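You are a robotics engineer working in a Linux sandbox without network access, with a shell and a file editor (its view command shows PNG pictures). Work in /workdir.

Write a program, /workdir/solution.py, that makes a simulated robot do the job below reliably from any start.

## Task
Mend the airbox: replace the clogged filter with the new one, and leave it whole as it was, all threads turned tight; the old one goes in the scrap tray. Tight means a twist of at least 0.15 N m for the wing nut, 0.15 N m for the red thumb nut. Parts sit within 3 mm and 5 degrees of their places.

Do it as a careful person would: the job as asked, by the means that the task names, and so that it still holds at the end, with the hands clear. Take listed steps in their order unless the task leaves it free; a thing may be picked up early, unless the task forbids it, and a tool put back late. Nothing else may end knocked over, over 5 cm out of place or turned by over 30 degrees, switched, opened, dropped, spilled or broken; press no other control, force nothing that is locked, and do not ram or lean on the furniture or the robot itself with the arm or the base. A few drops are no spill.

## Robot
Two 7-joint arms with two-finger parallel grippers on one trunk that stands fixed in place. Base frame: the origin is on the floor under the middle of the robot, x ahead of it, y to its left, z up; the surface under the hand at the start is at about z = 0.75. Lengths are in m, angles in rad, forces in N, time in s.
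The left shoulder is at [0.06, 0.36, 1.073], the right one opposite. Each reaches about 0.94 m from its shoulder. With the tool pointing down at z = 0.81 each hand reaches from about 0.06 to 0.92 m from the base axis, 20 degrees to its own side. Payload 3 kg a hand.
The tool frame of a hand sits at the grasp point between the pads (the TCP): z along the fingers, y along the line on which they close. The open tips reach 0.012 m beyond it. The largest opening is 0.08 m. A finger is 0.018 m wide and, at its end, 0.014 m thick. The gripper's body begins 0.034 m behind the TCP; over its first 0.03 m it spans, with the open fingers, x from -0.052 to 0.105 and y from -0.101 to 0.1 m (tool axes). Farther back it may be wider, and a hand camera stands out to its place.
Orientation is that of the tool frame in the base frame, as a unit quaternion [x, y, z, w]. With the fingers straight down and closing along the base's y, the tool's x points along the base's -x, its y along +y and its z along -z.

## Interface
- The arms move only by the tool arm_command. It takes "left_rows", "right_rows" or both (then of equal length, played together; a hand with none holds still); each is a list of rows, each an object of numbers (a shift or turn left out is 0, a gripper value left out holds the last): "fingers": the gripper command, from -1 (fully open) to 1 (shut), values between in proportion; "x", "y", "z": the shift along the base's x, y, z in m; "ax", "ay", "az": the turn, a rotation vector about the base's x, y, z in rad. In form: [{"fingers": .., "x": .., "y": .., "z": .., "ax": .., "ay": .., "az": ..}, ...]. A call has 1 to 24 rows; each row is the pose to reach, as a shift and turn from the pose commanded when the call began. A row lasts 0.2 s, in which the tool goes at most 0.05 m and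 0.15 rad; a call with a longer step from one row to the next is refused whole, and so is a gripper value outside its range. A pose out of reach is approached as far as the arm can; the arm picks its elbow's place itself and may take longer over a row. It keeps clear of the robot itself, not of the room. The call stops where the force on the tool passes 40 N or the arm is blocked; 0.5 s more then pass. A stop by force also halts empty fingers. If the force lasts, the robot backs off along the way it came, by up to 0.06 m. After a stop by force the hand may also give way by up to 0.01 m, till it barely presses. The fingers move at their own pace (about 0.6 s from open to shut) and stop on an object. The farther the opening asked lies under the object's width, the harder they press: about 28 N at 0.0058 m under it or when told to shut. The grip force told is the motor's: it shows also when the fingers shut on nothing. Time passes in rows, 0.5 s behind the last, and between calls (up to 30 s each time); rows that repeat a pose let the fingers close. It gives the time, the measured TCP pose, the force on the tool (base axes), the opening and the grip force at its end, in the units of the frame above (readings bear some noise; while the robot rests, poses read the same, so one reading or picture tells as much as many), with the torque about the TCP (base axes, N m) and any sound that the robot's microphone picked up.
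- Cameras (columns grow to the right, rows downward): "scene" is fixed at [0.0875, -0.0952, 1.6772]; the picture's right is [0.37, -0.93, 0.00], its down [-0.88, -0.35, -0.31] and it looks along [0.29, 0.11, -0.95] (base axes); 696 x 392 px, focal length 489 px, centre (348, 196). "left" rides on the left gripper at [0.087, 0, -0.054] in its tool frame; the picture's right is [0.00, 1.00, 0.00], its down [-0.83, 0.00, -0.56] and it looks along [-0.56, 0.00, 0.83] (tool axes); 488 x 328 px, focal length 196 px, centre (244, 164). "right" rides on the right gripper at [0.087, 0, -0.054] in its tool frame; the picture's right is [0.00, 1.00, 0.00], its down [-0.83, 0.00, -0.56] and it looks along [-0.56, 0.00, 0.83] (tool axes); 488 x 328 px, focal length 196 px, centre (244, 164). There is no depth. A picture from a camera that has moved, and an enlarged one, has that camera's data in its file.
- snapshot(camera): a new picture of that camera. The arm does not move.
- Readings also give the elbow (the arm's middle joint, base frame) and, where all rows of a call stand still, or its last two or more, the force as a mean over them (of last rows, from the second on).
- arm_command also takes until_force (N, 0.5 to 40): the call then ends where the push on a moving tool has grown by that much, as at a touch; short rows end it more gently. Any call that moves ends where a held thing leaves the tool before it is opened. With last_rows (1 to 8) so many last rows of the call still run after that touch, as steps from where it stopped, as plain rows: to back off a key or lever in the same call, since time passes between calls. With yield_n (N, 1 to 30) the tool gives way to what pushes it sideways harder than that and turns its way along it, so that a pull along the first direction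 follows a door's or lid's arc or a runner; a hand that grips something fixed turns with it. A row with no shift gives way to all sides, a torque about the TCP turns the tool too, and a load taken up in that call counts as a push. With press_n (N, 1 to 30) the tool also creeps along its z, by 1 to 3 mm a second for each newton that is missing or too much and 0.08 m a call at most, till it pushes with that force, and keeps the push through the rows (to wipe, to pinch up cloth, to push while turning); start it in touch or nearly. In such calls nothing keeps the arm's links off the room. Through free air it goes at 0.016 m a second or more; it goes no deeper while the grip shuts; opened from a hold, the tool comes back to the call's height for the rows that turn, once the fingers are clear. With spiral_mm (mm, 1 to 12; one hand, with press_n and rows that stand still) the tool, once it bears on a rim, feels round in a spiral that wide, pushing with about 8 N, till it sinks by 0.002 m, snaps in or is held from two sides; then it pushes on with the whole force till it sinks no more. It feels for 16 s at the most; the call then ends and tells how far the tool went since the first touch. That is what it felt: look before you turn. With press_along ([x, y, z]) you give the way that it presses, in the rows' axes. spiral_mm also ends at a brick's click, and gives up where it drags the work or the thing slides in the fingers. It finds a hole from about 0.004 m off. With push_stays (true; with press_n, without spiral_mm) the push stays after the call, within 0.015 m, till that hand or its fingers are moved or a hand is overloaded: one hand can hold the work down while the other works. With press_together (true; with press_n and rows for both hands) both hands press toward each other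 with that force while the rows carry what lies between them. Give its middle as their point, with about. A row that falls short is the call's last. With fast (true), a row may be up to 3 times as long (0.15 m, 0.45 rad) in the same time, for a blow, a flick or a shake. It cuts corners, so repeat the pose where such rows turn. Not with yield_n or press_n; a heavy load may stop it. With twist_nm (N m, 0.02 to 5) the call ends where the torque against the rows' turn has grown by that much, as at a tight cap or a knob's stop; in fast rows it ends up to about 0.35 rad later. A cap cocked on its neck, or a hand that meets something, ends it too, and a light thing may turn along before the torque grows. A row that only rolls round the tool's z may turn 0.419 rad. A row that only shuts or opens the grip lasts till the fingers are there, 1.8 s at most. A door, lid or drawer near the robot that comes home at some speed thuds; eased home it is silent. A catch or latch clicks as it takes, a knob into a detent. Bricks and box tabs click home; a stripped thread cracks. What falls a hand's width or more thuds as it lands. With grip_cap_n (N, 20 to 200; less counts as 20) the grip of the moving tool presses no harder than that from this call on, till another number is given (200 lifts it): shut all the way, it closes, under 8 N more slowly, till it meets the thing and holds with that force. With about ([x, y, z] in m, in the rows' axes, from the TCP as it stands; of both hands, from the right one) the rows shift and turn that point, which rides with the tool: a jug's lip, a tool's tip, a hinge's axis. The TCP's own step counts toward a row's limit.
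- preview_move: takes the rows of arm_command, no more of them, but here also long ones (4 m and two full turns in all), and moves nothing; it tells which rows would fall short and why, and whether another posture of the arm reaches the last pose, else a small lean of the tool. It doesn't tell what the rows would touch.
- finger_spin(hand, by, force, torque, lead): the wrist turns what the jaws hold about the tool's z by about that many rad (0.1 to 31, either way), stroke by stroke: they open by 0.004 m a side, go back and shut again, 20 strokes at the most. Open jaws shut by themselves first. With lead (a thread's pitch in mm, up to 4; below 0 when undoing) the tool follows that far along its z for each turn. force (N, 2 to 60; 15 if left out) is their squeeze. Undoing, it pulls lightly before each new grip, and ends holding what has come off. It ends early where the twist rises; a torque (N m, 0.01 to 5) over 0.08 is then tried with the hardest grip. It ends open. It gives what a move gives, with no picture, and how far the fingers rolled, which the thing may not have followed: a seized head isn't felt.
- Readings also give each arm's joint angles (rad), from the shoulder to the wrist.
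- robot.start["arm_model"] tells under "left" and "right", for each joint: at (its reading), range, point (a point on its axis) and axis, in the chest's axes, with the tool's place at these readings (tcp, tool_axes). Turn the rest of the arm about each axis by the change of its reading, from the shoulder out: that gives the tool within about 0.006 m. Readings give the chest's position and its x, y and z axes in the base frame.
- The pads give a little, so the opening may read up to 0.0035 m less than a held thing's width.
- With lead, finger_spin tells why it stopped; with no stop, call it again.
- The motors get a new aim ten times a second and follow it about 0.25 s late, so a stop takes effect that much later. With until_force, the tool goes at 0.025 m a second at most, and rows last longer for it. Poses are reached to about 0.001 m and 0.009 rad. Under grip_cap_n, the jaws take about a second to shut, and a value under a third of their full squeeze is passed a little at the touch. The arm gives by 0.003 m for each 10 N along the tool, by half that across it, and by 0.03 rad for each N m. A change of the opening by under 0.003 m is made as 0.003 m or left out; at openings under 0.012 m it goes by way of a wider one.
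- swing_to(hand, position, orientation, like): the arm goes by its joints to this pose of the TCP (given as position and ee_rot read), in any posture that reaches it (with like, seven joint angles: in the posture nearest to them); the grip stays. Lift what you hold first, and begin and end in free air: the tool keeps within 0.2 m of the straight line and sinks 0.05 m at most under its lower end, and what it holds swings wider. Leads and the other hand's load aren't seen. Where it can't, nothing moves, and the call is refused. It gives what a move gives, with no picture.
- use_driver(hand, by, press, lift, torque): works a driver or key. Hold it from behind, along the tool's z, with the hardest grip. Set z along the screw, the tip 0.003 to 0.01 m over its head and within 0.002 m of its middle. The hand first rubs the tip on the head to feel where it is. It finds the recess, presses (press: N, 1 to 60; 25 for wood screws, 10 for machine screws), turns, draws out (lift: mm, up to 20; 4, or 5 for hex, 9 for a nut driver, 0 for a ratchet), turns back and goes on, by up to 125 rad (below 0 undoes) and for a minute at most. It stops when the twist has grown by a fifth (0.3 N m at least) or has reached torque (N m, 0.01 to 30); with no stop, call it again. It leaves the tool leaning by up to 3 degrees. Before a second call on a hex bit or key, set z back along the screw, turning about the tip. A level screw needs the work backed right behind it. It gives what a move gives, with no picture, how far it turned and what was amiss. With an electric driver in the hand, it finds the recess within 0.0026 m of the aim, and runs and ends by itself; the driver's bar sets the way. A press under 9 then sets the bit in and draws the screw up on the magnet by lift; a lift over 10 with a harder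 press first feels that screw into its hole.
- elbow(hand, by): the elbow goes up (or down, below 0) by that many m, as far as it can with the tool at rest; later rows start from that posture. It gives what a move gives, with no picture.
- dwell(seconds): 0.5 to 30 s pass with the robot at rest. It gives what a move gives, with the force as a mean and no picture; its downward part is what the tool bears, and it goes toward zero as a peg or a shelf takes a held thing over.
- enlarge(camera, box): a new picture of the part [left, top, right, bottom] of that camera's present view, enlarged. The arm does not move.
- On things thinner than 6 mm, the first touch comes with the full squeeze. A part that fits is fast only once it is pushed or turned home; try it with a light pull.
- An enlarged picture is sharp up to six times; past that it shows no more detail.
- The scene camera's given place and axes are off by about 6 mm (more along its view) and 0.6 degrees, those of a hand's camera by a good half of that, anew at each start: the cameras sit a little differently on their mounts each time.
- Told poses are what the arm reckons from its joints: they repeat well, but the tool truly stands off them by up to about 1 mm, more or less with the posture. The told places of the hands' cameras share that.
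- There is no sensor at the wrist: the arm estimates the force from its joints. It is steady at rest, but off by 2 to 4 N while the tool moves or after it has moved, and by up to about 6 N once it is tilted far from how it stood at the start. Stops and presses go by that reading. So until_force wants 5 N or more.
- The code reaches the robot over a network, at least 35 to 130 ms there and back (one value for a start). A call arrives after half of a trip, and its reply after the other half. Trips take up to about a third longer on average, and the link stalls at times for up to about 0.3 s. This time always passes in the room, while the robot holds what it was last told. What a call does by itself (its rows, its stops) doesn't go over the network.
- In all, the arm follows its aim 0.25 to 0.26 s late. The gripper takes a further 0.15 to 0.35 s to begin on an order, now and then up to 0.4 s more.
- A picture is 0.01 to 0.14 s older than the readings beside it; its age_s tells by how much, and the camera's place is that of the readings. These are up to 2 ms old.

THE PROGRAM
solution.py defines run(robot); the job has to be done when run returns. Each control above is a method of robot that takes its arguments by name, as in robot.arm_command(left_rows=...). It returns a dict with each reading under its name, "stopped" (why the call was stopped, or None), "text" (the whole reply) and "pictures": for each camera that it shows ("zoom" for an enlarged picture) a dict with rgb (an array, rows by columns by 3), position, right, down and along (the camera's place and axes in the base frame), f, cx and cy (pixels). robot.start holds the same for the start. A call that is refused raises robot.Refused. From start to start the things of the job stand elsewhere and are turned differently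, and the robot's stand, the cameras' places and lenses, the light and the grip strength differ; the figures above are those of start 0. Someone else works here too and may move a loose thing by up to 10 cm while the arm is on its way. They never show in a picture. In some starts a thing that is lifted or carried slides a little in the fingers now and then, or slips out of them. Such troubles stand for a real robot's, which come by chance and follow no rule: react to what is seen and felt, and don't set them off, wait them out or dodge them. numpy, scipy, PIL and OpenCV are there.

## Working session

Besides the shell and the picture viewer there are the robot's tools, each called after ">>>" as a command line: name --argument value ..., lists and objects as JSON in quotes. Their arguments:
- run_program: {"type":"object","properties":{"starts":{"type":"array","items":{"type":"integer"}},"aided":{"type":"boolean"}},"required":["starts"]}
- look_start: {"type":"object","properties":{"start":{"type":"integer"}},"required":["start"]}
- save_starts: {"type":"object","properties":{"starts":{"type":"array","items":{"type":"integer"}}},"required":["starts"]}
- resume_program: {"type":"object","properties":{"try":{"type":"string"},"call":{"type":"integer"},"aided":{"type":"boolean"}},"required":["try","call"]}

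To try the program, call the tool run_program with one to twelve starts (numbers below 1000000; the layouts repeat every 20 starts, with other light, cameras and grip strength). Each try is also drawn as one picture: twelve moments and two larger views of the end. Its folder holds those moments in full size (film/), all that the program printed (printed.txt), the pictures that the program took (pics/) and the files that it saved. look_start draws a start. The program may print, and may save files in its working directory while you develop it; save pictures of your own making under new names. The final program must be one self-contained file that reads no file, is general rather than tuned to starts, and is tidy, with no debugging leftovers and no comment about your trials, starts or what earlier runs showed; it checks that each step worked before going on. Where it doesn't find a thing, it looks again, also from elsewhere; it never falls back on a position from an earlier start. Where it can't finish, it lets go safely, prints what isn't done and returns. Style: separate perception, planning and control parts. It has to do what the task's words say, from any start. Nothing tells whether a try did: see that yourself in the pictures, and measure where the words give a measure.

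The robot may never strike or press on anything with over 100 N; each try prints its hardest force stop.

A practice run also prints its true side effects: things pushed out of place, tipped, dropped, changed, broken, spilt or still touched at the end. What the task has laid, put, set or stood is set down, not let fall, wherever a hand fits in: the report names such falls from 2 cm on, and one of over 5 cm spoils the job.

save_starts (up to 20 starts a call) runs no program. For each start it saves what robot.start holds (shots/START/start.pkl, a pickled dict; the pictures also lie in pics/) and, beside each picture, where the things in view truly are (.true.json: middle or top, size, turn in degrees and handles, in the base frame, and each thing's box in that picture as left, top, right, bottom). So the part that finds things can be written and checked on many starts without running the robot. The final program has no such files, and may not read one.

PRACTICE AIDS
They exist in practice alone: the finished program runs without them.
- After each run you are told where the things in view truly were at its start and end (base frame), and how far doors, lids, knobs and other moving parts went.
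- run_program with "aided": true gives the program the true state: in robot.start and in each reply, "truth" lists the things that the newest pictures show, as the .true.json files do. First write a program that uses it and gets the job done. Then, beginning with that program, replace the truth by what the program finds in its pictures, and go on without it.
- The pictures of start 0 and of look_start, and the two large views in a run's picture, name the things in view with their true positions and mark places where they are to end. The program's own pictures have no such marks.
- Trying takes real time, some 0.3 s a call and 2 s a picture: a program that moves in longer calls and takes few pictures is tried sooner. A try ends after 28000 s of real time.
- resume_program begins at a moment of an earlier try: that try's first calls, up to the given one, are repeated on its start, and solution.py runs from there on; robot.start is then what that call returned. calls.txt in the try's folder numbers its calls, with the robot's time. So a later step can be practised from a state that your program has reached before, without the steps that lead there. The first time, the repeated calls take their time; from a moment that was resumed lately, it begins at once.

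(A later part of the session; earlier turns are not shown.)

>>> run_program --starts '[0]' --aided true

```text
start 0: the program crashed; ended at 4 s after 7 calls; force stops 0; side effects: none; picture: runs/002_start0/film.png
truly, at the start (base frame, m): air filter housing middle [0.377, -0.069, 0.795], turned -103.0 degrees; new filter middle [0.349, -0.277, 0.779], turned -87.0 degrees; housing cover middle [0.364, -0.065, 0.836], turned -103.0 degrees; red thumb nut middle [0.382, 0.012, 0.833], turned -103.0 degrees; red thumb nut middle [0.345, -0.143, 0.833], turned -103.0 degrees; scrap tray top [0.348, 0.138, 0.754], turned -95.0 degrees; scrap tray middle [0.348, 0.138, 0.765], turned -95.0 degrees; airbox leaflet middle [0.647, -0.074, 0.883], turned -96.0 degrees
truly, at the end (base frame, m): air filter housing middle [0.377, -0.069, 0.795], turned -103.0 degrees; housing cover middle [0.364, -0.065, 0.836], turned -103.0 degrees; red thumb nut middle [0.382, 0.012, 0.833], turned -103.0 degrees; scrap tray top [0.348, 0.138, 0.754], turned -95.0 degrees; airbox leaflet middle [0.647, -0.074, 0.883], turned -96.0 degrees; scrap tray middle [0.348, 0.138, 0.765], turned -95.0 degrees
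ap tray', 'top': [0.348, 0.138, 0.754], 'size': [0.119, 0.119], 'yaw': -95.0}, {'name': 'scrap tray', 'centre': [0.348, 0.138, 0.765], 'size': [0.125, 0.125, 0.03], 'yaw': -95.0, 'tilt': 0, 'foot_top_z': [0.75, 0.78]}, {'name': 'airbox leaflet', 'centre': [0.647, -0.074, 0.883], 'size': [0.42, 0.193, 0.265], 'yaw': -96.0, 'tilt': 0, 'foot_top_z': [0.75, 1.015]}]
t: 1.8
left_position: [0.4498, 0.3499, 1.0997]
left_ee_rot: [0.001, 1.0, -0.001, 0.001]
left_contact_force: [-0.2, 1.0, 0.0]
left_moment: [-0.09, 0.1, -0.05]
left_grip_width: 0.0799
left_grip_force: 0.1
left_joint angles: [0.166, -0.515, -0.126, 2.505, -0.065, 1.148, 0.08]
left_elbow: [-0.022, 0.3841, 1.3879]
right_position: [0.4889, -0.2655, 1.0261]
right_ee_rot: [-0.001, 1.0, 0.0, 0.0]
right_contact_force: [1.1, -0.9, 0.0]
right_moment: [0.1, 0.09, 0.2]
right_grip_width: 0.0799
right_grip_force: 0.1
right_joint angles: [0.11, -0.271, 0.105, 2.489, 0.035, 0.923, 0.188]
right_elbow: [0.0539, -0.352, 1.3989]
left joints allow a turn about the tool's z of: [4.712, -2.967]
chest position: [0.0001, -0.0001, 1.0731]
chest axes: [[1.0, 0.0001, -0.0001], [-0.0001, 1.0, 0.0001], [0.0001, -0.0001, 1.0]]
dict_keys(['stopped', 'text', 't', 'left_position', 'left_ee_rot', 'left_contact_force', 'left_moment', 'left_grip_width', 'left_grip_force', 'left_joint angles', 'left_elbow', 'right_position', 'right_ee_rot', 'right_contact_force', 'right_moment', 'right_grip_width', 'right_grip_force', 'right_joint angles', 'right_elbow', "left joints allow a turn about the tool's z of", 'chest position', 'chest axes', 'truth', 'pictures']) dict_keys([])
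taken
dict_keys(['stopped', 'text', 'taken', 'truth', 'pictures'])
2.00 times; it has an f, cx and cy of its own {'position': array([ 0.3502, -0.0733,  1.0204]), 'right': array([-0.001 ,  1.    , -0.0014]), 'down': array([0.5847, 0.0017, 0.8113]), 'along': array([ 0.8113, -0.    , -0.5847]), 'f': 391.1, 'cx': 444.0, 'cy': 328.0, 'age_s': 0.02, 'rgb': (328, 488, 3)}
Traceback (most recent call last):
  File "solution.py", line 26, in run
    st=go(robot,st,'right',[0.364,-0.065,0.93],D)
  File "solution.py", line 5, in go
    p0=np.array(st[hand+'_position']); R0=Rot.from_quat(st[hand+'_ee_rot'])
                ~~^^^^^^^^^^^^^^^^^^
KeyError: 'right_position'
```

```bash
cd /workdir; ls runs/002_start0 runs/002_start0/*/; cat runs/002_start0/calls.txt; cat > dev/mont.py <<'EOF'
import sys
from PIL import Image, ImageDraw
def mont(paths,out,cols=2,scale=1.0):
    ims=[Image.open(p).convert('RGB') for p in paths]
    ims=[im.resize((int(im.width*scale),int(im.height*scale)),Image.LANCZOS) for im in ims]
    w=max(i.width for i in ims); h=max(i.height for i in ims)
    rows=(len(ims)+cols-1)//cols
    W=Image.new('RGB',(w*cols,h*rows))
    d=ImageDraw.Draw(W)
    for j,(im,p) in enumerate(zip(ims,paths)):
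        W.paste(im,((j%cols)*w,(j//cols)*h)); d.text(((j%cols)*w+3,(j//cols)*h+2),p.split('/')[-1][:-4],fill=(0,255,0))
    W.save(out)
if __name__=='__main__':
    mont(sys.argv[4:],sys.argv[1],int(sys.argv[2]),float(sys.argv[3]))
EOF
python3 dev/mont.py /tmp/a.png 2 1.3 runs/002_start0/pics/*zoom*.png
```

```text
runs/002_start0:
calls.txt
film
film.png
pics
printed.txt
solution.py

runs/002_start0/film/:
00_0s.png
01_0s.png
02_0s.png
03_0s.png
04_0s.png
05_0s.png
06_4s.png
07_4s.png
08_4s.png
09_4s.png
10_4s.png
11_4s.png

runs/002_start0/pics/:
000_left.json
000_left.png
000_right.json
000_right.png
000_scene.json
000_scene.png
003_right.json
003_right.png
004_zoom.json
004_zoom.png
005_zoom.json
005_zoom.png
006_zoom.json
006_zoom.png
007_zoom.json
007_zoom.png
1 1.8 s arm_command
2 3.3 s arm_command
3 3.4 s snapshot
4 3.4 s enlarge
5 3.4 s enlarge
6 3.5 s enlarge
7 3.5 s enlarge
```

View /tmp/a.png

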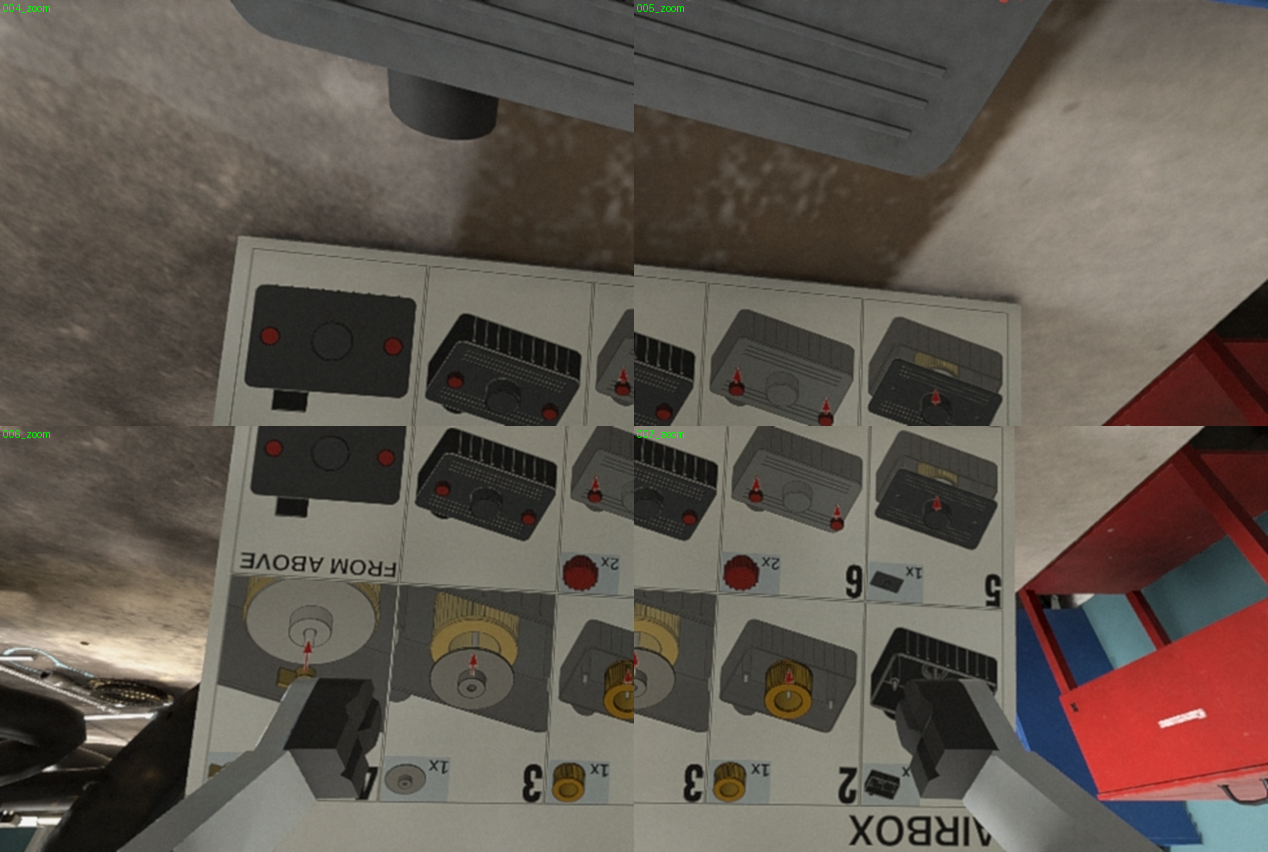

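```bash
cd /workdir; cat > solution.py <<'EOF'
import numpy as np
from scipy.spatial.transform import Rotation as Rot

def go(robot, st, hand, p, R=None, fingers=None):
    p0=np.array(st[hand+'_position']); R0=Rot.from_quat(st[hand+'_ee_rot'])
    d=np.array(p)-p0
    rv=(R*R0.inv()).as_rotvec() if R is not None else np.zeros(3)
    n=int(max(1,np.ceil(np.linalg.norm(d)/0.04),np.ceil(np.linalg.norm(rv)/0.13)))
    rows=[dict(x=d[0]*k/n,y=d[1]*k/n,z=d[2]*k/n,ax=rv[0]*k/n,ay=rv[1]*k/n,az=rv[2]*k/n) for k in range(1,n+1)]
    return robot.arm_command(**{hand+'_rows':rows})
def proj(c,p):
    d=np.array(p)-c['position']
    z=d@c['along']
    return np.array([c['cx']+c['f']*(d@c['right'])/z,c['cy']+c['f']*(d@c['down'])/z])
def zoom(robot,name,c,p,w):
    u,v=proj(c,p); h=w*c['rgb'].shape[0]/c['rgb'].shape[1]
    return robot.enlarge(camera=name,box=[int(u-w/2),int(v-h/2),int(u+w/2),int(v+h/2)])
def run(robot):
    st=robot.start
    D=Rot.from_quat([0,1,0,0])
    c=st['pictures']['scene']
    for box in ([425,115,515,185],[480,125,570,195],[545,140,645,225],[390,165,480,240],[280,195,430,320],[440,280,550,370]):
        r=robot.enlarge(camera='scene',box=box); print(r['text'],r['pictures']['zoom']['rgb'].shape)
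    st=go(robot,st,'right',[0.5,-0.239,0.90],D)
    c=robot.snapshot(camera='right')['pictures']['right']
    zoom(robot,'right',c,[0.5,-0.239,0.835],80)
    st=go(robot,st,'right',[0.5,-0.239,0.87],D)
    c=robot.snapshot(camera='right')['pictures']['right']
    zoom(robot,'right',c,[0.5,-0.239,0.835],120)
    st=go(robot,st,'right',[0.5,-0.239,0.831],D)
    c=robot.snapshot(camera='right')['pictures']['right']
    st=robot.finger_spin(hand='right',by=-6.0,lead=-1.0)
    print(st['text'])
    c=robot.snapshot(camera='right')['pictures']['right']
    zoom(robot,'right',c,[0.5,-0.239,0.835],120)
    print(robot.snapshot(camera='scene')['truth'])
EOF
```

```text
(no output)
```

>>> run_program --starts '[13]' --aided true

```text
start 13: the program ran to its end; ended at 12 s after 18 calls; force stops 1, the hardest at 43 N; side effects: none; picture: runs/003_start13/film.png
truly, at the start (base frame, m): air filter housing middle [0.515, -0.159, 0.795], turned -91.0 degrees; new filter middle [0.565, -0.421, 0.779], turned 129.0 degrees; housing cover middle [0.501, -0.159, 0.836], turned -91.0 degrees; red thumb nut middle [0.502, -0.079, 0.833], turned -91.0 degrees; red thumb nut middle [0.5, -0.239, 0.833], turned -91.0 degrees; scrap tray top [0.482, 0.077, 0.754], turned -84.0 degrees; scrap tray middle [0.482, 0.077, 0.765], turned -84.0 degrees; airbox leaflet middle [0.797, -0.189, 0.883], turned -88.0 degrees
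truly, at the end (base frame, m): air filter housing middle [0.515, -0.159, 0.795], turned -91.0 degrees; new filter middle [0.565, -0.421, 0.779], turned 129.0 degrees; housing cover middle [0.501, -0.159, 0.836], turned -91.0 degrees; red thumb nut middle [0.502, -0.079, 0.833], turned -91.0 degrees; red thumb nut middle [0.5, -0.239, 0.833], turned -91.0 degrees; scrap tray top [0.482, 0.077, 0.754], turned -84.0 degrees; airbox leaflet middle [0.797, -0.189, 0.883], turned -88.0 degrees; scrap tray middle [0.482, 0.077, 0.765], turned -84.0 degrees
5.60 times; it has an f, cx and cy of its own (392, 696, 3)
5.60 times; it has an f, cx and cy of its own (392, 696, 3)
4.61 times; it has an f, cx and cy of its own (392, 696, 3)
5.23 times; it has an f, cx and cy of its own (392, 696, 3)
3.14 times; it has an f, cx and cy of its own (392, 696, 3)
4.36 times; it has an f, cx and cy of its own (392, 696, 3)
t: 12.1
left_position: [0.6355, 0.1136, 1.0573]
left_ee_rot: [0.0, 1.0, 0.0, 0.0]
left_contact_force: [0.9, 1.5, 1.0]
left_mean force: [0.88, 1.49, 0.95]
left_moment: [-0.31, 0.1, -0.17]
left_grip_width: 0.08
left_grip_force: 0.1
left_joint angles: [0.328, 0.246, 0.084, 1.782, -0.023, 1.115, 0.421]
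left_elbow: [0.206, 0.3031, 1.359]
right_position: [0.5016, -0.2378, 0.8642]
right_ee_rot: [0.003, 1.0, 0.002, 0.001]
right_contact_force: [2.8, 0.0, -2.3]
right_mean force: [2.94, 0.11, -2.37]
right_moment: [-0.12, 0.03, 0.05]
right_grip_width: 0.0
right_grip_force: 34.4
right_joint angles: [-0.017, 0.133, 0.276, 2.543, -0.073, 0.468, 0.326]
right_elbow: [0.1809, -0.3398, 1.376]
chest position: [0.0, -0.0, 1.0731]
chest axes: [[1.0, 0.0, 0.0], [0.0, 1.0, 0.0], [0.0, 0.0, 1.0]]
stops so far: 1, the hardest at 43 N
fingers rolled: 0.0
strokes: 0
stopped: the jaws are shut, and hold nothing
[{'name': 'air filter housing', 'centre': [0.515, -0.159, 0.795], 'size': [0.21, 0.168, 0.09], 'yaw': -91.0, 'tilt': 0, 'foot_top_z': [0.75, 0.84]}, {'name': 'new filter', 'centre': [0.565, -0.421, 0.779], 'size': [0.084, 0.082, 0.058], 'yaw': 129.0, 'tilt': 0, 'foot_top_z': [0.75, 0.808]}, {'name': 'housing cover', 'centre': [0.501, -0.159, 0.836], 'size': [0.21, 0.14, 0.032], 'yaw': -91.0, 'tilt': 0, 'foot_top_z': [0.82, 0.852]}, {'name': 'red thumb nut', 'centre': [0.502, -0.079, 0.833], 'size': [0.024, 0.024, 0.018], 'yaw': -91.0, 'tilt': 0, 'foot_top_z': [0.824, 0.842]}, {'name': 'red thumb nut', 'centre': [0.5, -0.239, 0.833], 'size': [0.024, 0.024, 0.018], 'yaw': -91.0, 'tilt': 0, 'foot_top_z': [0.824, 0.842]}, {'name': 'scrap tray', 'top': [0.482, 0.077, 0.754], 'size': [0.119, 0.119], 'yaw': -84.0}, {'name': 'airbox leaflet', 'centre': [0.797, -0.189, 0.883], 'size': [0.42, 0.193, 0.265], 'yaw': -88.0, 'tilt': 0, 'foot_top_z': [0.75, 1.015]}, {'name': 'scrap tray', 'centre': [0.482, 0.077, 0.765], 'size': [0.125, 0.125, 0.03], 'yaw': -84.0, 'tilt': 0, 'foot_top_z': [0.75, 0.78]}]
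```

```bash
cd /workdir; ls runs/003_start13/pics/*.png; P=runs/003_start13/pics; python3 dev/mont.py /tmp/a.png 2 1.0 $P/00[1-6]_zoom.png; python3 dev/mont.py /tmp/b.png 3 1.0 $P/008_right.png $P/009_zoom.png $P/011_right.png $P/012_zoom.png $P/014_right.png $P/016_right.png
```

```text
runs/003_start13/pics/000_left.png
runs/003_start13/pics/000_right.png
runs/003_start13/pics/000_scene.png
runs/003_start13/pics/001_zoom.png
runs/003_start13/pics/002_zoom.png
runs/003_start13/pics/003_zoom.png
runs/003_start13/pics/004_zoom.png
runs/003_start13/pics/005_zoom.png
runs/003_start13/pics/006_zoom.png
runs/003_start13/pics/008_right.png
runs/003_start13/pics/009_zoom.png
runs/003_start13/pics/012_right.png
runs/003_start13/pics/013_zoom.png
runs/003_start13/pics/015_right.png
runs/003_start13/pics/018_right.png
runs/003_start13/pics/019_zoom.png
runs/003_start13/pics/020_scene.pngTraceback (most recent call last):
  File "/workdir/dev/mont.py", line 14, in <module>
    mont(sys.argv[4:],sys.argv[1],int(sys.argv[2]),float(sys.argv[3]))
    ~~~~^^^^^^^^^^^^^^^^^^^^^^^^^^^^^^^^^^^^^^^^^^^^^^^^^^^^^^^^^^^^^^
  File "/workdir/dev/mont.py", line 4, in mont
    ims=[Image.open(p).convert('RGB') for p in paths]
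         ~~~~~~~~~~^^^
    fp = builtins.open(filename, "rb")
FileNotFoundError: [Errno 2] No such file or directory: 'runs/003_start13/pics/011_right.png'
```

View /tmp/a.png

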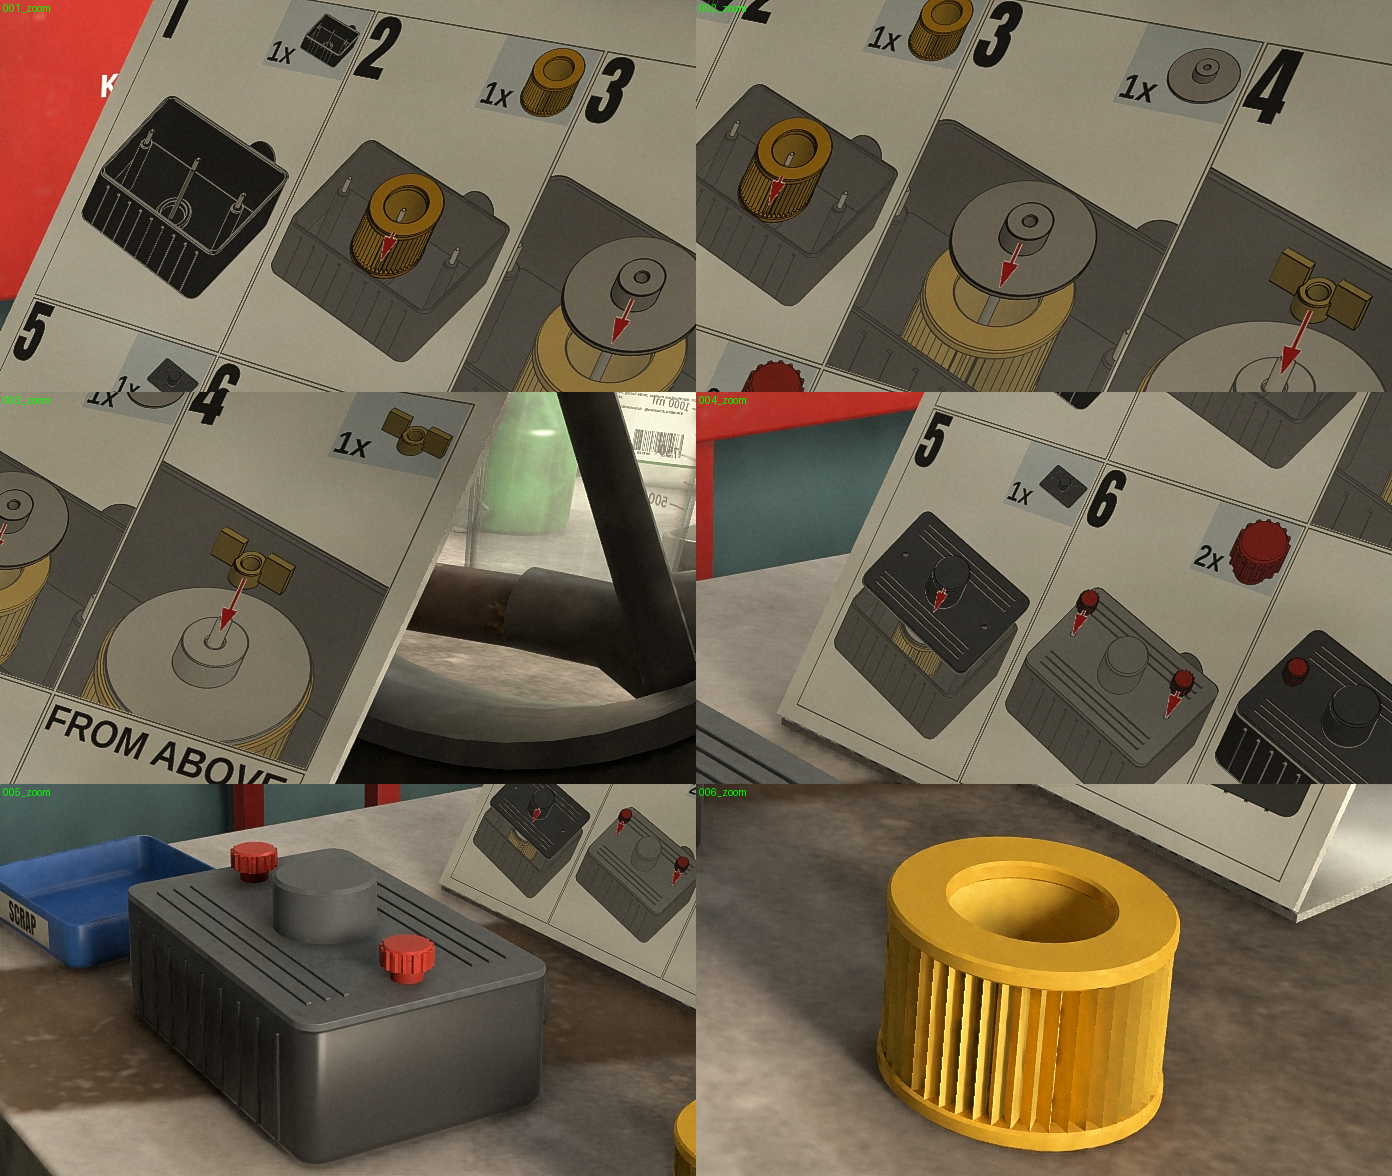

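View /tmp/b.png

```text
The path /tmp/b.png does not exist. Please provide a valid path.
```

View /tmp/b.png

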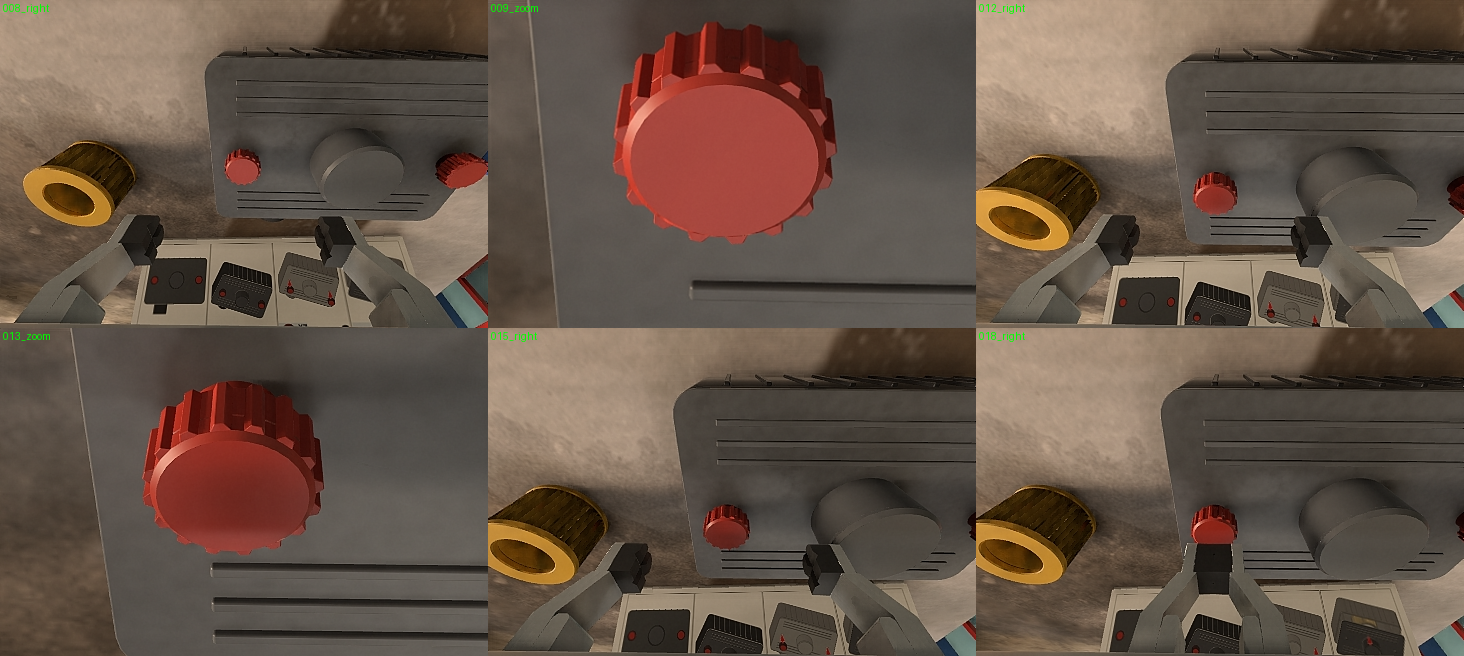

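```bash
cd /workdir; cat > dev/lib.py <<'EOF'
import numpy as np
from scipy.spatial.transform import Rotation as Rot
np.set_printoptions(precision=4,suppress=True,linewidth=160)
D=Rot.from_quat([0,1,0,0])
def down(yaw=0.0,pitch=0.0): return Rot.from_rotvec([0,0,yaw])*Rot.from_rotvec([0,pitch,0])*D
def proj(c,p):
    d=np.array(p)-c['position']; z=d@c['along']
    return np.array([c['cx']+c['f']*(d@c['right'])/z,c['cy']+c['f']*(d@c['down'])/z])
class B:
    def __init__(s,robot): s.r=robot; s.st=robot.start; s.n=0
    def upd(s,st,tag,hand):
        s.st=st
        extra={k:v for k,v in st.items() if not k.startswith(('left','right','chest')) and k not in('text','truth','pictures','t','stopped')}
        print(f"{tag} t={st['t']} {hand} p={st[hand+'_position']} yaw={s.yaw(hand):.3f} F={st[hand+'_contact_force']} M={st[hand+'_moment']} w={st[hand+'_grip_width']} g={st[hand+'_grip_force']} stop={st['stopped']} {extra}")
        return st
    def p(s,h): return np.array(s.st[h+'_position'])
    def R(s,h): return Rot.from_quat(s.st[h+'_ee_rot'])
    def yaw(s,h): return (s.R(h)*D.inv()).as_rotvec()[2]
    def go(s,h,p=None,R=None,w=None,step=0.04,**kw):
        d=np.zeros(3) if p is None else np.array(p)-s.p(h)
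        rv=(R*s.R(h).inv()).as_rotvec() if R is not None else np.zeros(3)
        n=int(min(24,max(1,np.ceil(np.linalg.norm(d)/step),np.ceil(np.linalg.norm(rv)/0.13))))
        rows=[dict(x=d[0]*k/n,y=d[1]*k/n,z=d[2]*k/n,ax=rv[0]*k/n,ay=rv[1]*k/n,az=rv[2]*k/n) for k in range(1,n+1)]
        if w is not None:
            for r in rows: r['fingers']=1-2*w/0.08
        return s.upd(s.r.arm_command(**{h+'_rows':rows},**kw),'go',h)
    def rel(s,h,d,**kw): return s.go(h,s.p(h)+np.array(d),**kw)
    def grip(s,h,w,**kw): return s.upd(s.r.arm_command(**{h+'_rows':[dict(fingers=1-2*w/0.08)]},**kw),'grip',h)
    def spin(s,h,by,**kw): return s.upd(s.r.finger_spin(hand=h,by=by,**kw),'spin',h)
    def snap(s,name):
        r=s.r.snapshot(camera=name); s.truth=r.get('truth'); return r['pictures'][name]
    def show(s):
        for t in s.truth or []:
            if 'leaflet' not in t['name'] and 'tray' not in t['name']: print('    ',t)
    def zoom(s,name,c,p,w):
        u,v=proj(c,p); H,W=c['rgb'].shape[:2]; h=w*H/W
        u=np.clip(u,w/2,W-w/2); v=np.clip(v,h/2,H-h/2)
        return s.r.enlarge(camera=name,box=[int(u-w/2),int(v-h/2),int(u+w/2),int(v+h/2)])['pictures']['zoom']
EOF
cat > dev/e.py <<'EOF'
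def run(robot):
    b=B(robot); h='right'
    b.go('left',[0.45,0.3,1.1])
    for nut,park in (([0.5,-0.239],[0.42,-0.33]),([0.502,-0.079],[0.42,-0.38])):
        b.go(h,[*nut,0.92],down(),w=0.04)
        b.go(h,[*nut,0.87],down())
        b.go(h,[*nut,0.838],down(),until_force=8)
        b.grip(h,0)
        c=b.snap(h); b.zoom(h,c,b.p(h),100)
        for k in range(4):
            st=b.spin(h,-12.0,lead=-1.0)
            print(st['text'].split('chest axes')[1])
            b.snap('scene'); b.show()
            if st['right_grip_force']>3: break
        b.rel(h,[0,0,0.04],step=0.01)
        c=b.snap(h); b.show(); b.zoom(h,c,b.p(h),100); b.zoom(h,c,[*nut,0.83],100)
        b.go(h,[*park,0.9],down())
        b.go(h,[*park,0.78])
        b.go(h,[*park,0.76],until_force=6,step=0.004)
        b.grip(h,0.04)
        b.go(h,[*park,0.92])
    b.go(h,[0.501,-0.159,0.92],down(),w=0.07)
    b.snap(h); b.show()
EOF
cat dev/lib.py dev/e.py > solution.py
```

```text
(no output)
```

>>> run_program --starts '[13]' --aided true

```text
start 13: the program ran to its end; ended at 218 s after 43 calls; force stops 0; side effects: none; picture: runs/004_start13/film.png
truly, at the start (base frame, m): air filter housing middle [0.515, -0.159, 0.795], turned -91.0 degrees; new filter middle [0.565, -0.421, 0.779], turned 129.0 degrees; housing cover middle [0.501, -0.159, 0.836], turned -91.0 degrees; red thumb nut middle [0.502, -0.079, 0.833], turned -91.0 degrees; red thumb nut middle [0.5, -0.239, 0.833], turned -91.0 degrees; scrap tray top [0.482, 0.077, 0.754], turned -84.0 degrees; scrap tray middle [0.482, 0.077, 0.765], turned -84.0 degrees; airbox leaflet middle [0.797, -0.189, 0.883], turned -88.0 degrees
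truly, at the end (base frame, m): air filter housing middle [0.513, -0.161, 0.795], turned -92.0 degrees; new filter middle [0.565, -0.421, 0.779], turned 129.0 degrees; housing cover middle [0.499, -0.161, 0.836], turned -92.0 degrees; red thumb nut middle [0.487, -0.292, 0.759], turned 36.0 degrees; airbox leaflet middle [0.797, -0.189, 0.883], turned -88.0 degrees; scrap tray middle [0.482, 0.077, 0.765], turned -84.0 degrees
'air filter housing', 'centre': [0.513, -0.161, 0.795], 'size': [0.21, 0.168, 0.09], 'yaw': -92.0, 'tilt': 0, 'foot_top_z': [0.75, 0.84]}
     {'name': 'new filter', 'centre': [0.565, -0.421, 0.779], 'size': [0.084, 0.082, 0.058], 'yaw': 129.0, 'tilt': 0, 'foot_top_z': [0.75, 0.808]}
     {'name': 'housing cover', 'centre': [0.499, -0.161, 0.836], 'size': [0.21, 0.14, 0.032], 'yaw': -92.0, 'tilt': 0, 'foot_top_z': [0.82, 0.852]}
go t=212.0 right p=[0.4524, -0.2739, 0.9188] yaw=-1.501 F=[0.3, 0.2, -1.1] M=[-0.03, -0.27, 0.05] w=0.0 g=33.8 stop=None {}
     {'name': 'air filter housing', 'centre': [0.513, -0.161, 0.795], 'size': [0.21, 0.168, 0.09], 'yaw': -92.0, 'tilt': 0, 'foot_top_z': [0.75, 0.84]}
     {'name': 'new filter', 'centre': [0.565, -0.421, 0.779], 'size': [0.084, 0.082, 0.058], 'yaw': 129.0, 'tilt': 0, 'foot_top_z': [0.75, 0.808]}
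     {'name': 'housing cover', 'centre': [0.499, -0.161, 0.836], 'size': [0.21, 0.14, 0.032], 'yaw': -92.0, 'tilt': 0, 'foot_top_z': [0.82, 0.852]}
     {'name': 'red thumb nut', 'centre': [0.487, -0.292, 0.759], 'size': [0.024, 0.024, 0.018], 'yaw': 36.0, 'tilt': 180, 'foot_top_z': [0.75, 0.768]}
go t=213.0 right p=[0.4523, -0.275, 0.9186] yaw=-1.484 F=[1.2, -1.2, -1.5] M=[0.03, -0.18, 0.1] w=0.0 g=33.5 stop=None {}
go t=213.7 right p=[0.4495, -0.2795, 0.9094] yaw=-1.493 F=[-0.2, -0.3, -1.1] M=[0.02, -0.12, 0.18] w=0.0 g=33.7 stop=None {}
go t=214.8 right p=[0.4474, -0.2824, 0.9039] yaw=-1.501 F=[0.8, 1.8, -1.4] M=[-0.16, -0.15, 0.18] w=0.0 g=33.5 stop=None {}
grip t=215.9 right p=[0.4474, -0.2823, 0.9039] yaw=-1.501 F=[0.8, 1.6, -1.3] M=[-0.14, -0.14, 0.17] w=0.04 g=0.1 stop=None {}
go t=216.7 right p=[0.4454, -0.2863, 0.905] yaw=-1.512 F=[-0.1, -0.7, -2.4] M=[-0.05, -0.08, 0.07] w=0.04 g=0.0 stop=None {}
go t=218.0 right p=[0.445, -0.2848, 0.9052] yaw=-1.504 F=[0.3, -1.8, -1.8] M=[0.13, -0.24, 0.04] w=0.0701 g=0.0 stop=None {}
     {'name': 'air filter housing', 'centre': [0.513, -0.161, 0.795], 'size': [0.21, 0.168, 0.09], 'yaw': -92.0, 'tilt': 0, 'foot_top_z': [0.75, 0.84]}
     {'name': 'new filter', 'centre': [0.565, -0.421, 0.779], 'size': [0.084, 0.082, 0.058], 'yaw': 129.0, 'tilt': 0, 'foot_top_z': [0.75, 0.808]}
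     {'name': 'housing cover', 'centre': [0.499, -0.161, 0.836], 'size': [0.21, 0.14, 0.032], 'yaw': -92.0, 'tilt': 0, 'foot_top_z': [0.82, 0.852]}
     {'name': 'red thumb nut', 'centre': [0.487, -0.292, 0.759], 'size': [0.024, 0.024, 0.018], 'yaw': 36.0, 'tilt': 180, 'foot_top_z': [0.75, 0.768]}
```

```bash
cd /workdir; grep -v -e "'new filter'" -e "'air filter" -e "housing cover" runs/004_start13/printed.txt | cut -c1-330
```

```text
go t=2.0 left p=[0.4499, 0.3, 1.0991] yaw=0.000 F=[0.9, 1.1, 1.2] M=[-0.18, 0.14, -0.2] w=0.08 g=0.0 stop=None {}
go t=4.7 right p=[0.4994, -0.2391, 0.9205] yaw=0.004 F=[2.1, -1.1, -0.6] M=[-0.01, -0.01, 0.23] w=0.04 g=0.1 stop=None {}
go t=6.4 right p=[0.5006, -0.2386, 0.8703] yaw=-0.006 F=[1.1, 0.7, 0.1] M=[-0.27, -0.1, 0.17] w=0.04 g=0.1 stop=None {}
go t=8.2 right p=[0.4999, -0.2393, 0.8376] yaw=0.004 F=[2.2, -0.1, -0.3] M=[0.0, 0.11, -0.01] w=0.04 g=0.1 stop=None {}
grip t=9.4 right p=[0.4999, -0.2393, 0.8377] yaw=0.004 F=[0.4, 0.2, 1.2] M=[0.21, 0.02, 0.03] w=0.023 g=44.3 stop=None {}
spin t=62.0 right p=[0.4991, -0.24, 0.8387] yaw=2.590 F=[-0.7, 1.8, -2.3] M=[-0.3, -0.22, 0.1] w=0.0365 g=0.2 stop=None {'fingers rolled': -12.008, 'strokes': 5}
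: [[1.0, 0.0, 0.0], [0.0, 1.0, 0.0], [0.0, 0.0, 1.0]]
fingers rolled: -12.008
strokes: 5
     {'name': 'red thumb nut', 'centre': [0.502, -0.081, 0.833], 'size': [0.024, 0.024, 0.018], 'yaw': -91.0, 'tilt': 0, 'foot_top_z': [0.824, 0.842]}
     {'name': 'red thumb nut', 'centre': [0.499, -0.241, 0.835], 'size': [0.024, 0.024, 0.018], 'yaw': -123.0, 'tilt': 0, 'foot_top_z': [0.826, 0.844]}
spin t=123.8 right p=[0.4976, -0.2402, 0.8404] yaw=2.024 F=[0.8, 0.5, -1.4] M=[-0.04, -0.12, 0.03] w=0.0374 g=0.0 stop=None {'fingers rolled': -12.008, 'strokes': 6}
: [[1.0, 0.0, 0.0], [0.0, 1.0, 0.0], [0.0, 0.0, 1.0]]
fingers rolled: -12.008
strokes: 6
     {'name': 'red thumb nut', 'centre': [0.501, -0.081, 0.833], 'size': [0.024, 0.024, 0.018], 'yaw': -91.0, 'tilt': 0, 'foot_top_z': [0.824, 0.842]}
     {'name': 'red thumb nut', 'centre': [0.498, -0.241, 0.837], 'size': [0.024, 0.024, 0.018], 'yaw': -156.0, 'tilt': 0, 'foot_top_z': [0.828, 0.846]}
spin t=187.6 right p=[0.4966, -0.2402, 0.843] yaw=1.466 F=[-1.4, 1.2, -1.7] M=[-0.15, -0.44, 0.05] w=0.0374 g=0.1 stop=None {'fingers rolled': -12.008, 'strokes': 6}
: [[1.0, 0.0, 0.0], [0.0, 1.0, 0.0], [0.0, 0.0, 1.0]]
fingers rolled: -12.008
strokes: 6
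     {'name': 'red thumb nut', 'centre': [0.496, -0.241, 0.839], 'size': [0.024, 0.024, 0.018], 'yaw': 168.0, 'tilt': 0, 'foot_top_z': [0.83, 0.848]}
spin t=197.0 right p=[0.497, -0.2407, 0.848] yaw=-2.020 F=[1.0, -0.2, -2.2] M=[0.09, -0.02, 0.18] w=0.0234 g=16.7 stop=it has come off its thread and is still held {'fingers rolled': -2.793, 'strokes': 2}
: [[1.0, 0.0, 0.0], [0.0, 1.0, 0.0], [0.0, 0.0, 1.0]]
fingers rolled: -2.793
strokes: 2
stopped: it has come off its thread and is still held
     {'name': 'red thumb nut', 'centre': [0.497, -0.241, 0.844], 'size': [0.024, 0.024, 0.018], 'yaw': -32.0, 'tilt': 1, 'foot_top_z': [0.834, 0.853]}
go t=198.6 right p=[0.4972, -0.2408, 0.8888] yaw=-2.022 F=[-1.6, 1.4, -0.7] M=[-0.31, -0.41, 0.06] w=0.023 g=41.9 stop=None {}
     {'name': 'red thumb nut', 'centre': [0.497, -0.241, 0.885], 'size': [0.024, 0.024, 0.018], 'yaw': -32.0, 'tilt': 1, 'foot_top_z': [0.875, 0.894]}
go t=200.7 right p=[0.4771, -0.2625, 0.8916] yaw=-1.501 F=[1.1, -1.3, -1.6] M=[0.11, -0.03, 0.16] w=0.023 g=41.9 stop=None {}
go t=201.4 right p=[0.471, -0.2677, 0.8811] yaw=-1.510 F=[1.7, -0.1, -0.8] M=[0.04, -0.09, 0.1] w=0.023 g=42.0 stop=None {}
go t=202.9 right p=[0.4641, -0.2735, 0.8669] yaw=-1.518 F=[1.1, -1.4, -0.1] M=[0.09, -0.12, 0.06] w=0.023 g=42.1 stop=None {}
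grip t=204.0 right p=[0.4641, -0.2735, 0.8669] yaw=-1.518 F=[1.1, -1.6, 0.0] M=[0.09, -0.12, 0.04] w=0.04 g=0.1 stop=None {}
go t=204.8 right p=[0.4529, -0.2845, 0.8787] yaw=-1.528 F=[2.6, 0.1, -0.2] M=[0.08, 0.01, 0.19] w=0.04 g=0.1 stop=None {}
go t=205.6 right p=[0.4531, -0.2811, 0.8788] yaw=-1.518 F=[2.0, 0.1, -1.5] M=[0.12, -0.01, 0.18] w=0.04 g=0.1 stop=None {}
go t=206.3 right p=[0.4529, -0.2774, 0.8788] yaw=-1.510 F=[-0.3, -1.0, -1.4] M=[0.21, -0.34, -0.06] w=0.04 g=0.0 stop=None {}
go t=207.1 right p=[0.4527, -0.274, 0.8789] yaw=-1.501 F=[0.8, -0.4, -0.2] M=[0.04, -0.13, 0.08] w=0.04 g=0.1 stop=None {}
grip t=208.2 right p=[0.4527, -0.274, 0.8789] yaw=-1.501 F=[0.6, -0.4, -0.1] M=[0.01, -0.16, 0.08] w=0.0 g=33.7 stop=None {}
spin t=210.4 right p=[0.4527, -0.274, 0.8789] yaw=-1.501 F=[0.5, -0.4, -0.1] M=[0.03, -0.18, 0.08] w=0.0 g=33.5 stop=the jaws are shut, and hold nothing {'fingers rolled': 0.0, 'strokes': 0}
: [[1.0, 0.0, 0.0], [0.0, 1.0, 0.0], [0.0, 0.0, 1.0]]
fingers rolled: 0.0
strokes: 0
stopped: the jaws are shut, and hold nothing
go t=212.0 right p=[0.4524, -0.2739, 0.9188] yaw=-1.501 F=[0.3, 0.2, -1.1] M=[-0.03, -0.27, 0.05] w=0.0 g=33.8 stop=None {}
     {'name': 'red thumb nut', 'centre': [0.487, -0.292, 0.759], 'size': [0.024, 0.024, 0.018], 'yaw': 36.0, 'tilt': 180, 'foot_top_z': [0.75, 0.768]}
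go t=213.0 right p=[0.4523, -0.275, 0.9186] yaw=-1.484 F=[1.2, -1.2, -1.5] M=[0.03, -0.18, 0.1] w=0.0 g=33.5 stop=None {}
go t=213.7 right p=[0.4495, -0.2795, 0.9094] yaw=-1.493 F=[-0.2, -0.3, -1.1] M=[0.02, -0.12, 0.18] w=0.0 g=33.7 stop=None {}
go t=214.8 right p=[0.4474, -0.2824, 0.9039] yaw=-1.501 F=[0.8, 1.8, -1.4] M=[-0.16, -0.15, 0.18] w=0.0 g=33.5 stop=None {}
grip t=215.9 right p=[0.4474, -0.2823, 0.9039] yaw=-1.501 F=[0.8, 1.6, -1.3] M=[-0.14, -0.14, 0.17] w=0.04 g=0.1 stop=None {}
go t=216.7 right p=[0.4454, -0.2863, 0.905] yaw=-1.512 F=[-0.1, -0.7, -2.4] M=[-0.05, -0.08, 0.07] w=0.04 g=0.0 stop=None {}
go t=218.0 right p=[0.445, -0.2848, 0.9052] yaw=-1.504 F=[0.3, -1.8, -1.8] M=[0.13, -0.24, 0.04] w=0.0701 g=0.0 stop=None {}
     {'name': 'red thumb nut', 'centre': [0.487, -0.292, 0.759], 'size': [0.024, 0.024, 0.018], 'yaw': 36.0, 'tilt': 180, 'foot_top_z': [0.75, 0.768]}
```

View /workdir/runs/004_start13/film.png

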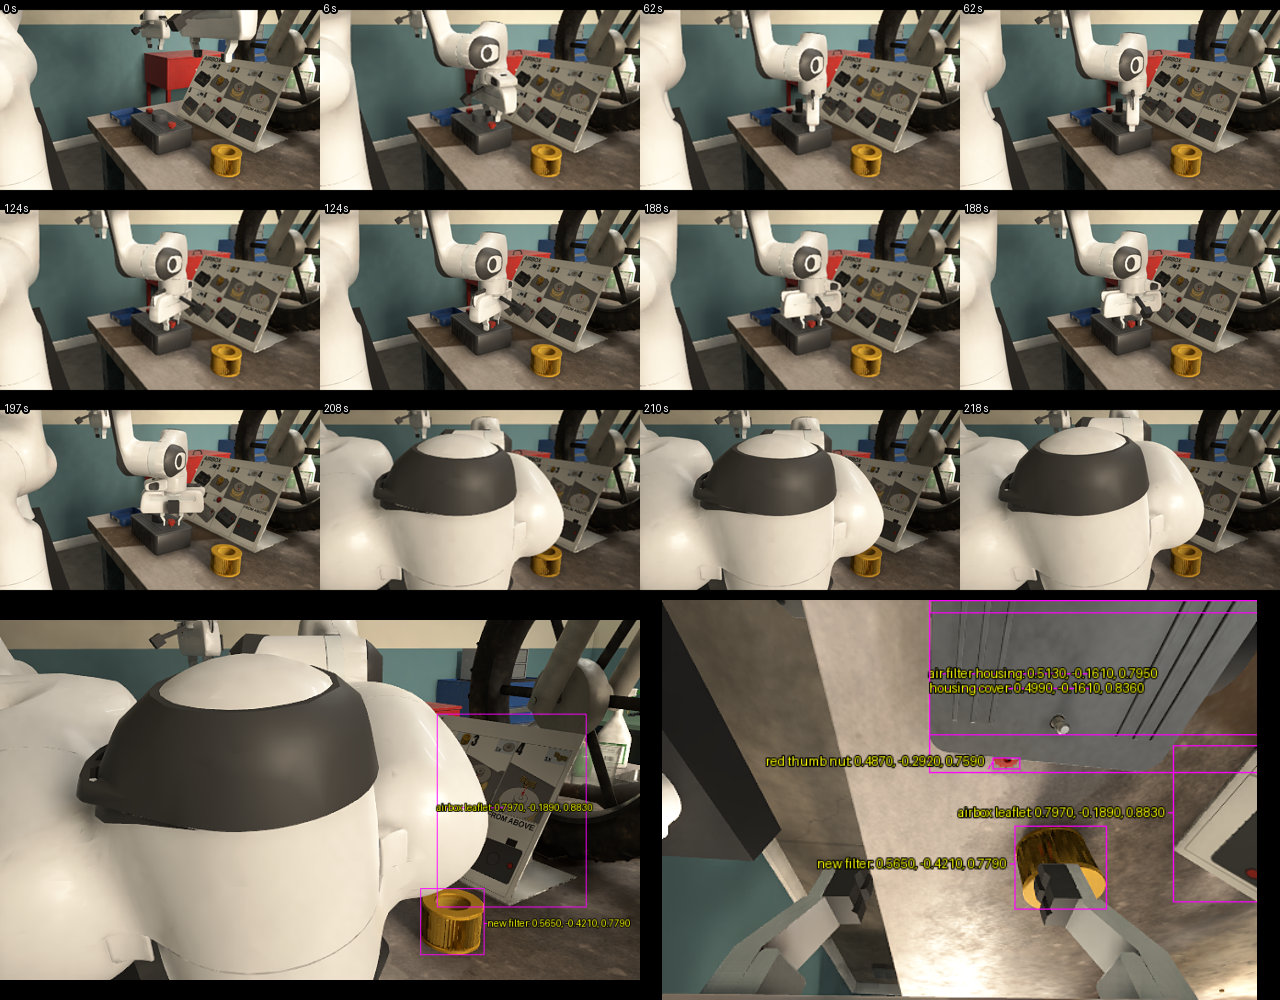

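```bash
cd /workdir; sed -n 1,22p runs/004_start13/calls.txt | tr '\n' ';'; python3 - <<'EOF'
import re
s=open('dev/lib.py').read()
s=s.replace('''    def yaw(s,h): return (s.R(h)*D.inv()).as_rotvec()[2]
''','''    def yaw(s,h):
        m=s.R(h).as_matrix(); y=np.arctan2(-m[0,1],m[1,1]); q=s.st[h+'_joint angles']
        g=(q[0]+q[2]-q[6])*(1 if h=='right' else -1)
        return y+2*np.pi*round((g-y)/(2*np.pi))
    def to(s,h,p=None,yaw=None,w=None,step=0.04,**kw):
        d=np.zeros(3) if p is None else np.array(p)-s.p(h)
        y0=s.yaw(h); dy=0 if yaw is None else yaw-y0
        R0=s.R(h)
        if abs(dy)>0.5:
            n=int(np.ceil(abs(dy)/0.4))
            s.upd(s.r.arm_command(**{h+'_rows':[dict(az=dy*k/n) for k in range(1,n+1)]}),'roll',h)
        return s.go(h,p,down(y0+dy),w,step,**kw)
''')
s=s.replace("s.st=st\n","s.st=st\n",1)
s=s.replace('''stop={st['stopped']} {extra}")''','''stop={st['stopped']} {extra} q={st[hand+'_joint angles']}")''')
s=s.replace('''        for t in s.truth or []:
            if 'leaflet' not in t['name'] and 'tray' not in t['name']: print('    ',t)
''','''        for t in s.truth or []:
            if 'leaflet' not in t['name'] and 'tray' not in t['name']: print('    T',t['name'],t['centre'],t['size'],t['yaw'],t['tilt'],t['foot_top_z'])
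    def find(s,name,near=None):
        c=[t for t in s.truth if name in t['name'] and 'centre' in t]
        if near is not None: c.sort(key=lambda t:np.linalg.norm(np.array(t['centre'][:2])-near[:2]))
        return np.array(c[0]['centre'])
''')
open('dev/lib.py','w').write(s)
EOF
cat > dev/e.py <<'EOF'
def run(robot):
    b=B(robot); h='right'
    def park(xy,z):
        b.to(h,[*xy,0.92],0); b.to(h,[*xy,z+0.012]); b.to(h,[*xy,z-0.004],until_force=6,step=0.003)
    b.rel(h,[0,0,0.04],step=0.01)
    b.to(h,None,0)
    c=b.snap(h); b.show(); b.zoom(h,c,b.p(h),100); b.zoom(h,c,[0.497,-0.241,0.83],80)
    park([0.43,-0.33],0.763); b.grip(h,0.04); b.to(h,[0.43,-0.33,0.92])
    b.to(h,[0.5,-0.08,0.9],0); c=b.snap(h); b.show(); n=b.find('thumb',[0.5,-0.08])
    b.to(h,[*n[:2],0.87]); b.to(h,[*n[:2],0.838],until_force=8)
    for k in range(3):
        st=b.spin(h,-31.0,lead=-1.0)
        if st['right_grip_force']>3: break
    b.rel(h,[0,0,0.05],step=0.01)
    b.to(h,None,0)
    park([0.37,-0.33],0.763); b.grip(h,0.04); b.to(h,[0.37,-0.33,0.92])
    b.to(h,[0.501,-0.159,0.92],0,w=0.07)
    c=b.snap(h); b.show(); n=b.find('cover')
    b.to(h,[*n[:2],0.87]); b.to(h,[*n[:2],0.840],until_force=8)
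    b.grip(h,0)
    c=b.snap(h)
    b.rel(h,[0,0,0.06],step=0.005)
    c=b.snap(h); b.show(); b.snap('scene'); b.show()
    b.to(h,[0.42,-0.56,0.92])
    park([0.42,-0.56],0.772); b.snap(h); b.show(); b.grip(h,0.07); b.to(h,[0.42,-0.56,0.93])
    b.snap(h); b.show()
    b.to(h,[*n[:2],0.93],0)
    c=b.snap(h); b.show(); b.zoom(h,c,[*n[:2],0.82],90)
    c=b.snap('scene'); b.show(); b.zoom('scene',c,[*n[:2],0.80],140); b.zoom('scene',c,[*n[:2],0.83],60)
EOF
cat dev/lib.py dev/e.py > solution.py
```

```text
1 2.0 s arm_command;2 4.7 s arm_command;3 6.4 s arm_command;4 8.2 s arm_command;5 9.4 s arm_command;6 9.4 s snapshot;7 9.5 s enlarge;8 62.0 s finger_spin;9 62.0 s snapshot;10 123.8 s finger_spin;11 123.9 s snapshot;12 187.6 s finger_spin;13 187.7 s snapshot;14 197.0 s finger_spin;15 197.0 s snapshot;16 198.6 s arm_command;17 198.6 s snapshot;18 198.7 s enlarge;19 198.8 s enlarge;20 200.7 s arm_command;21 201.4 s arm_command;22 202.9 s arm_command;
```

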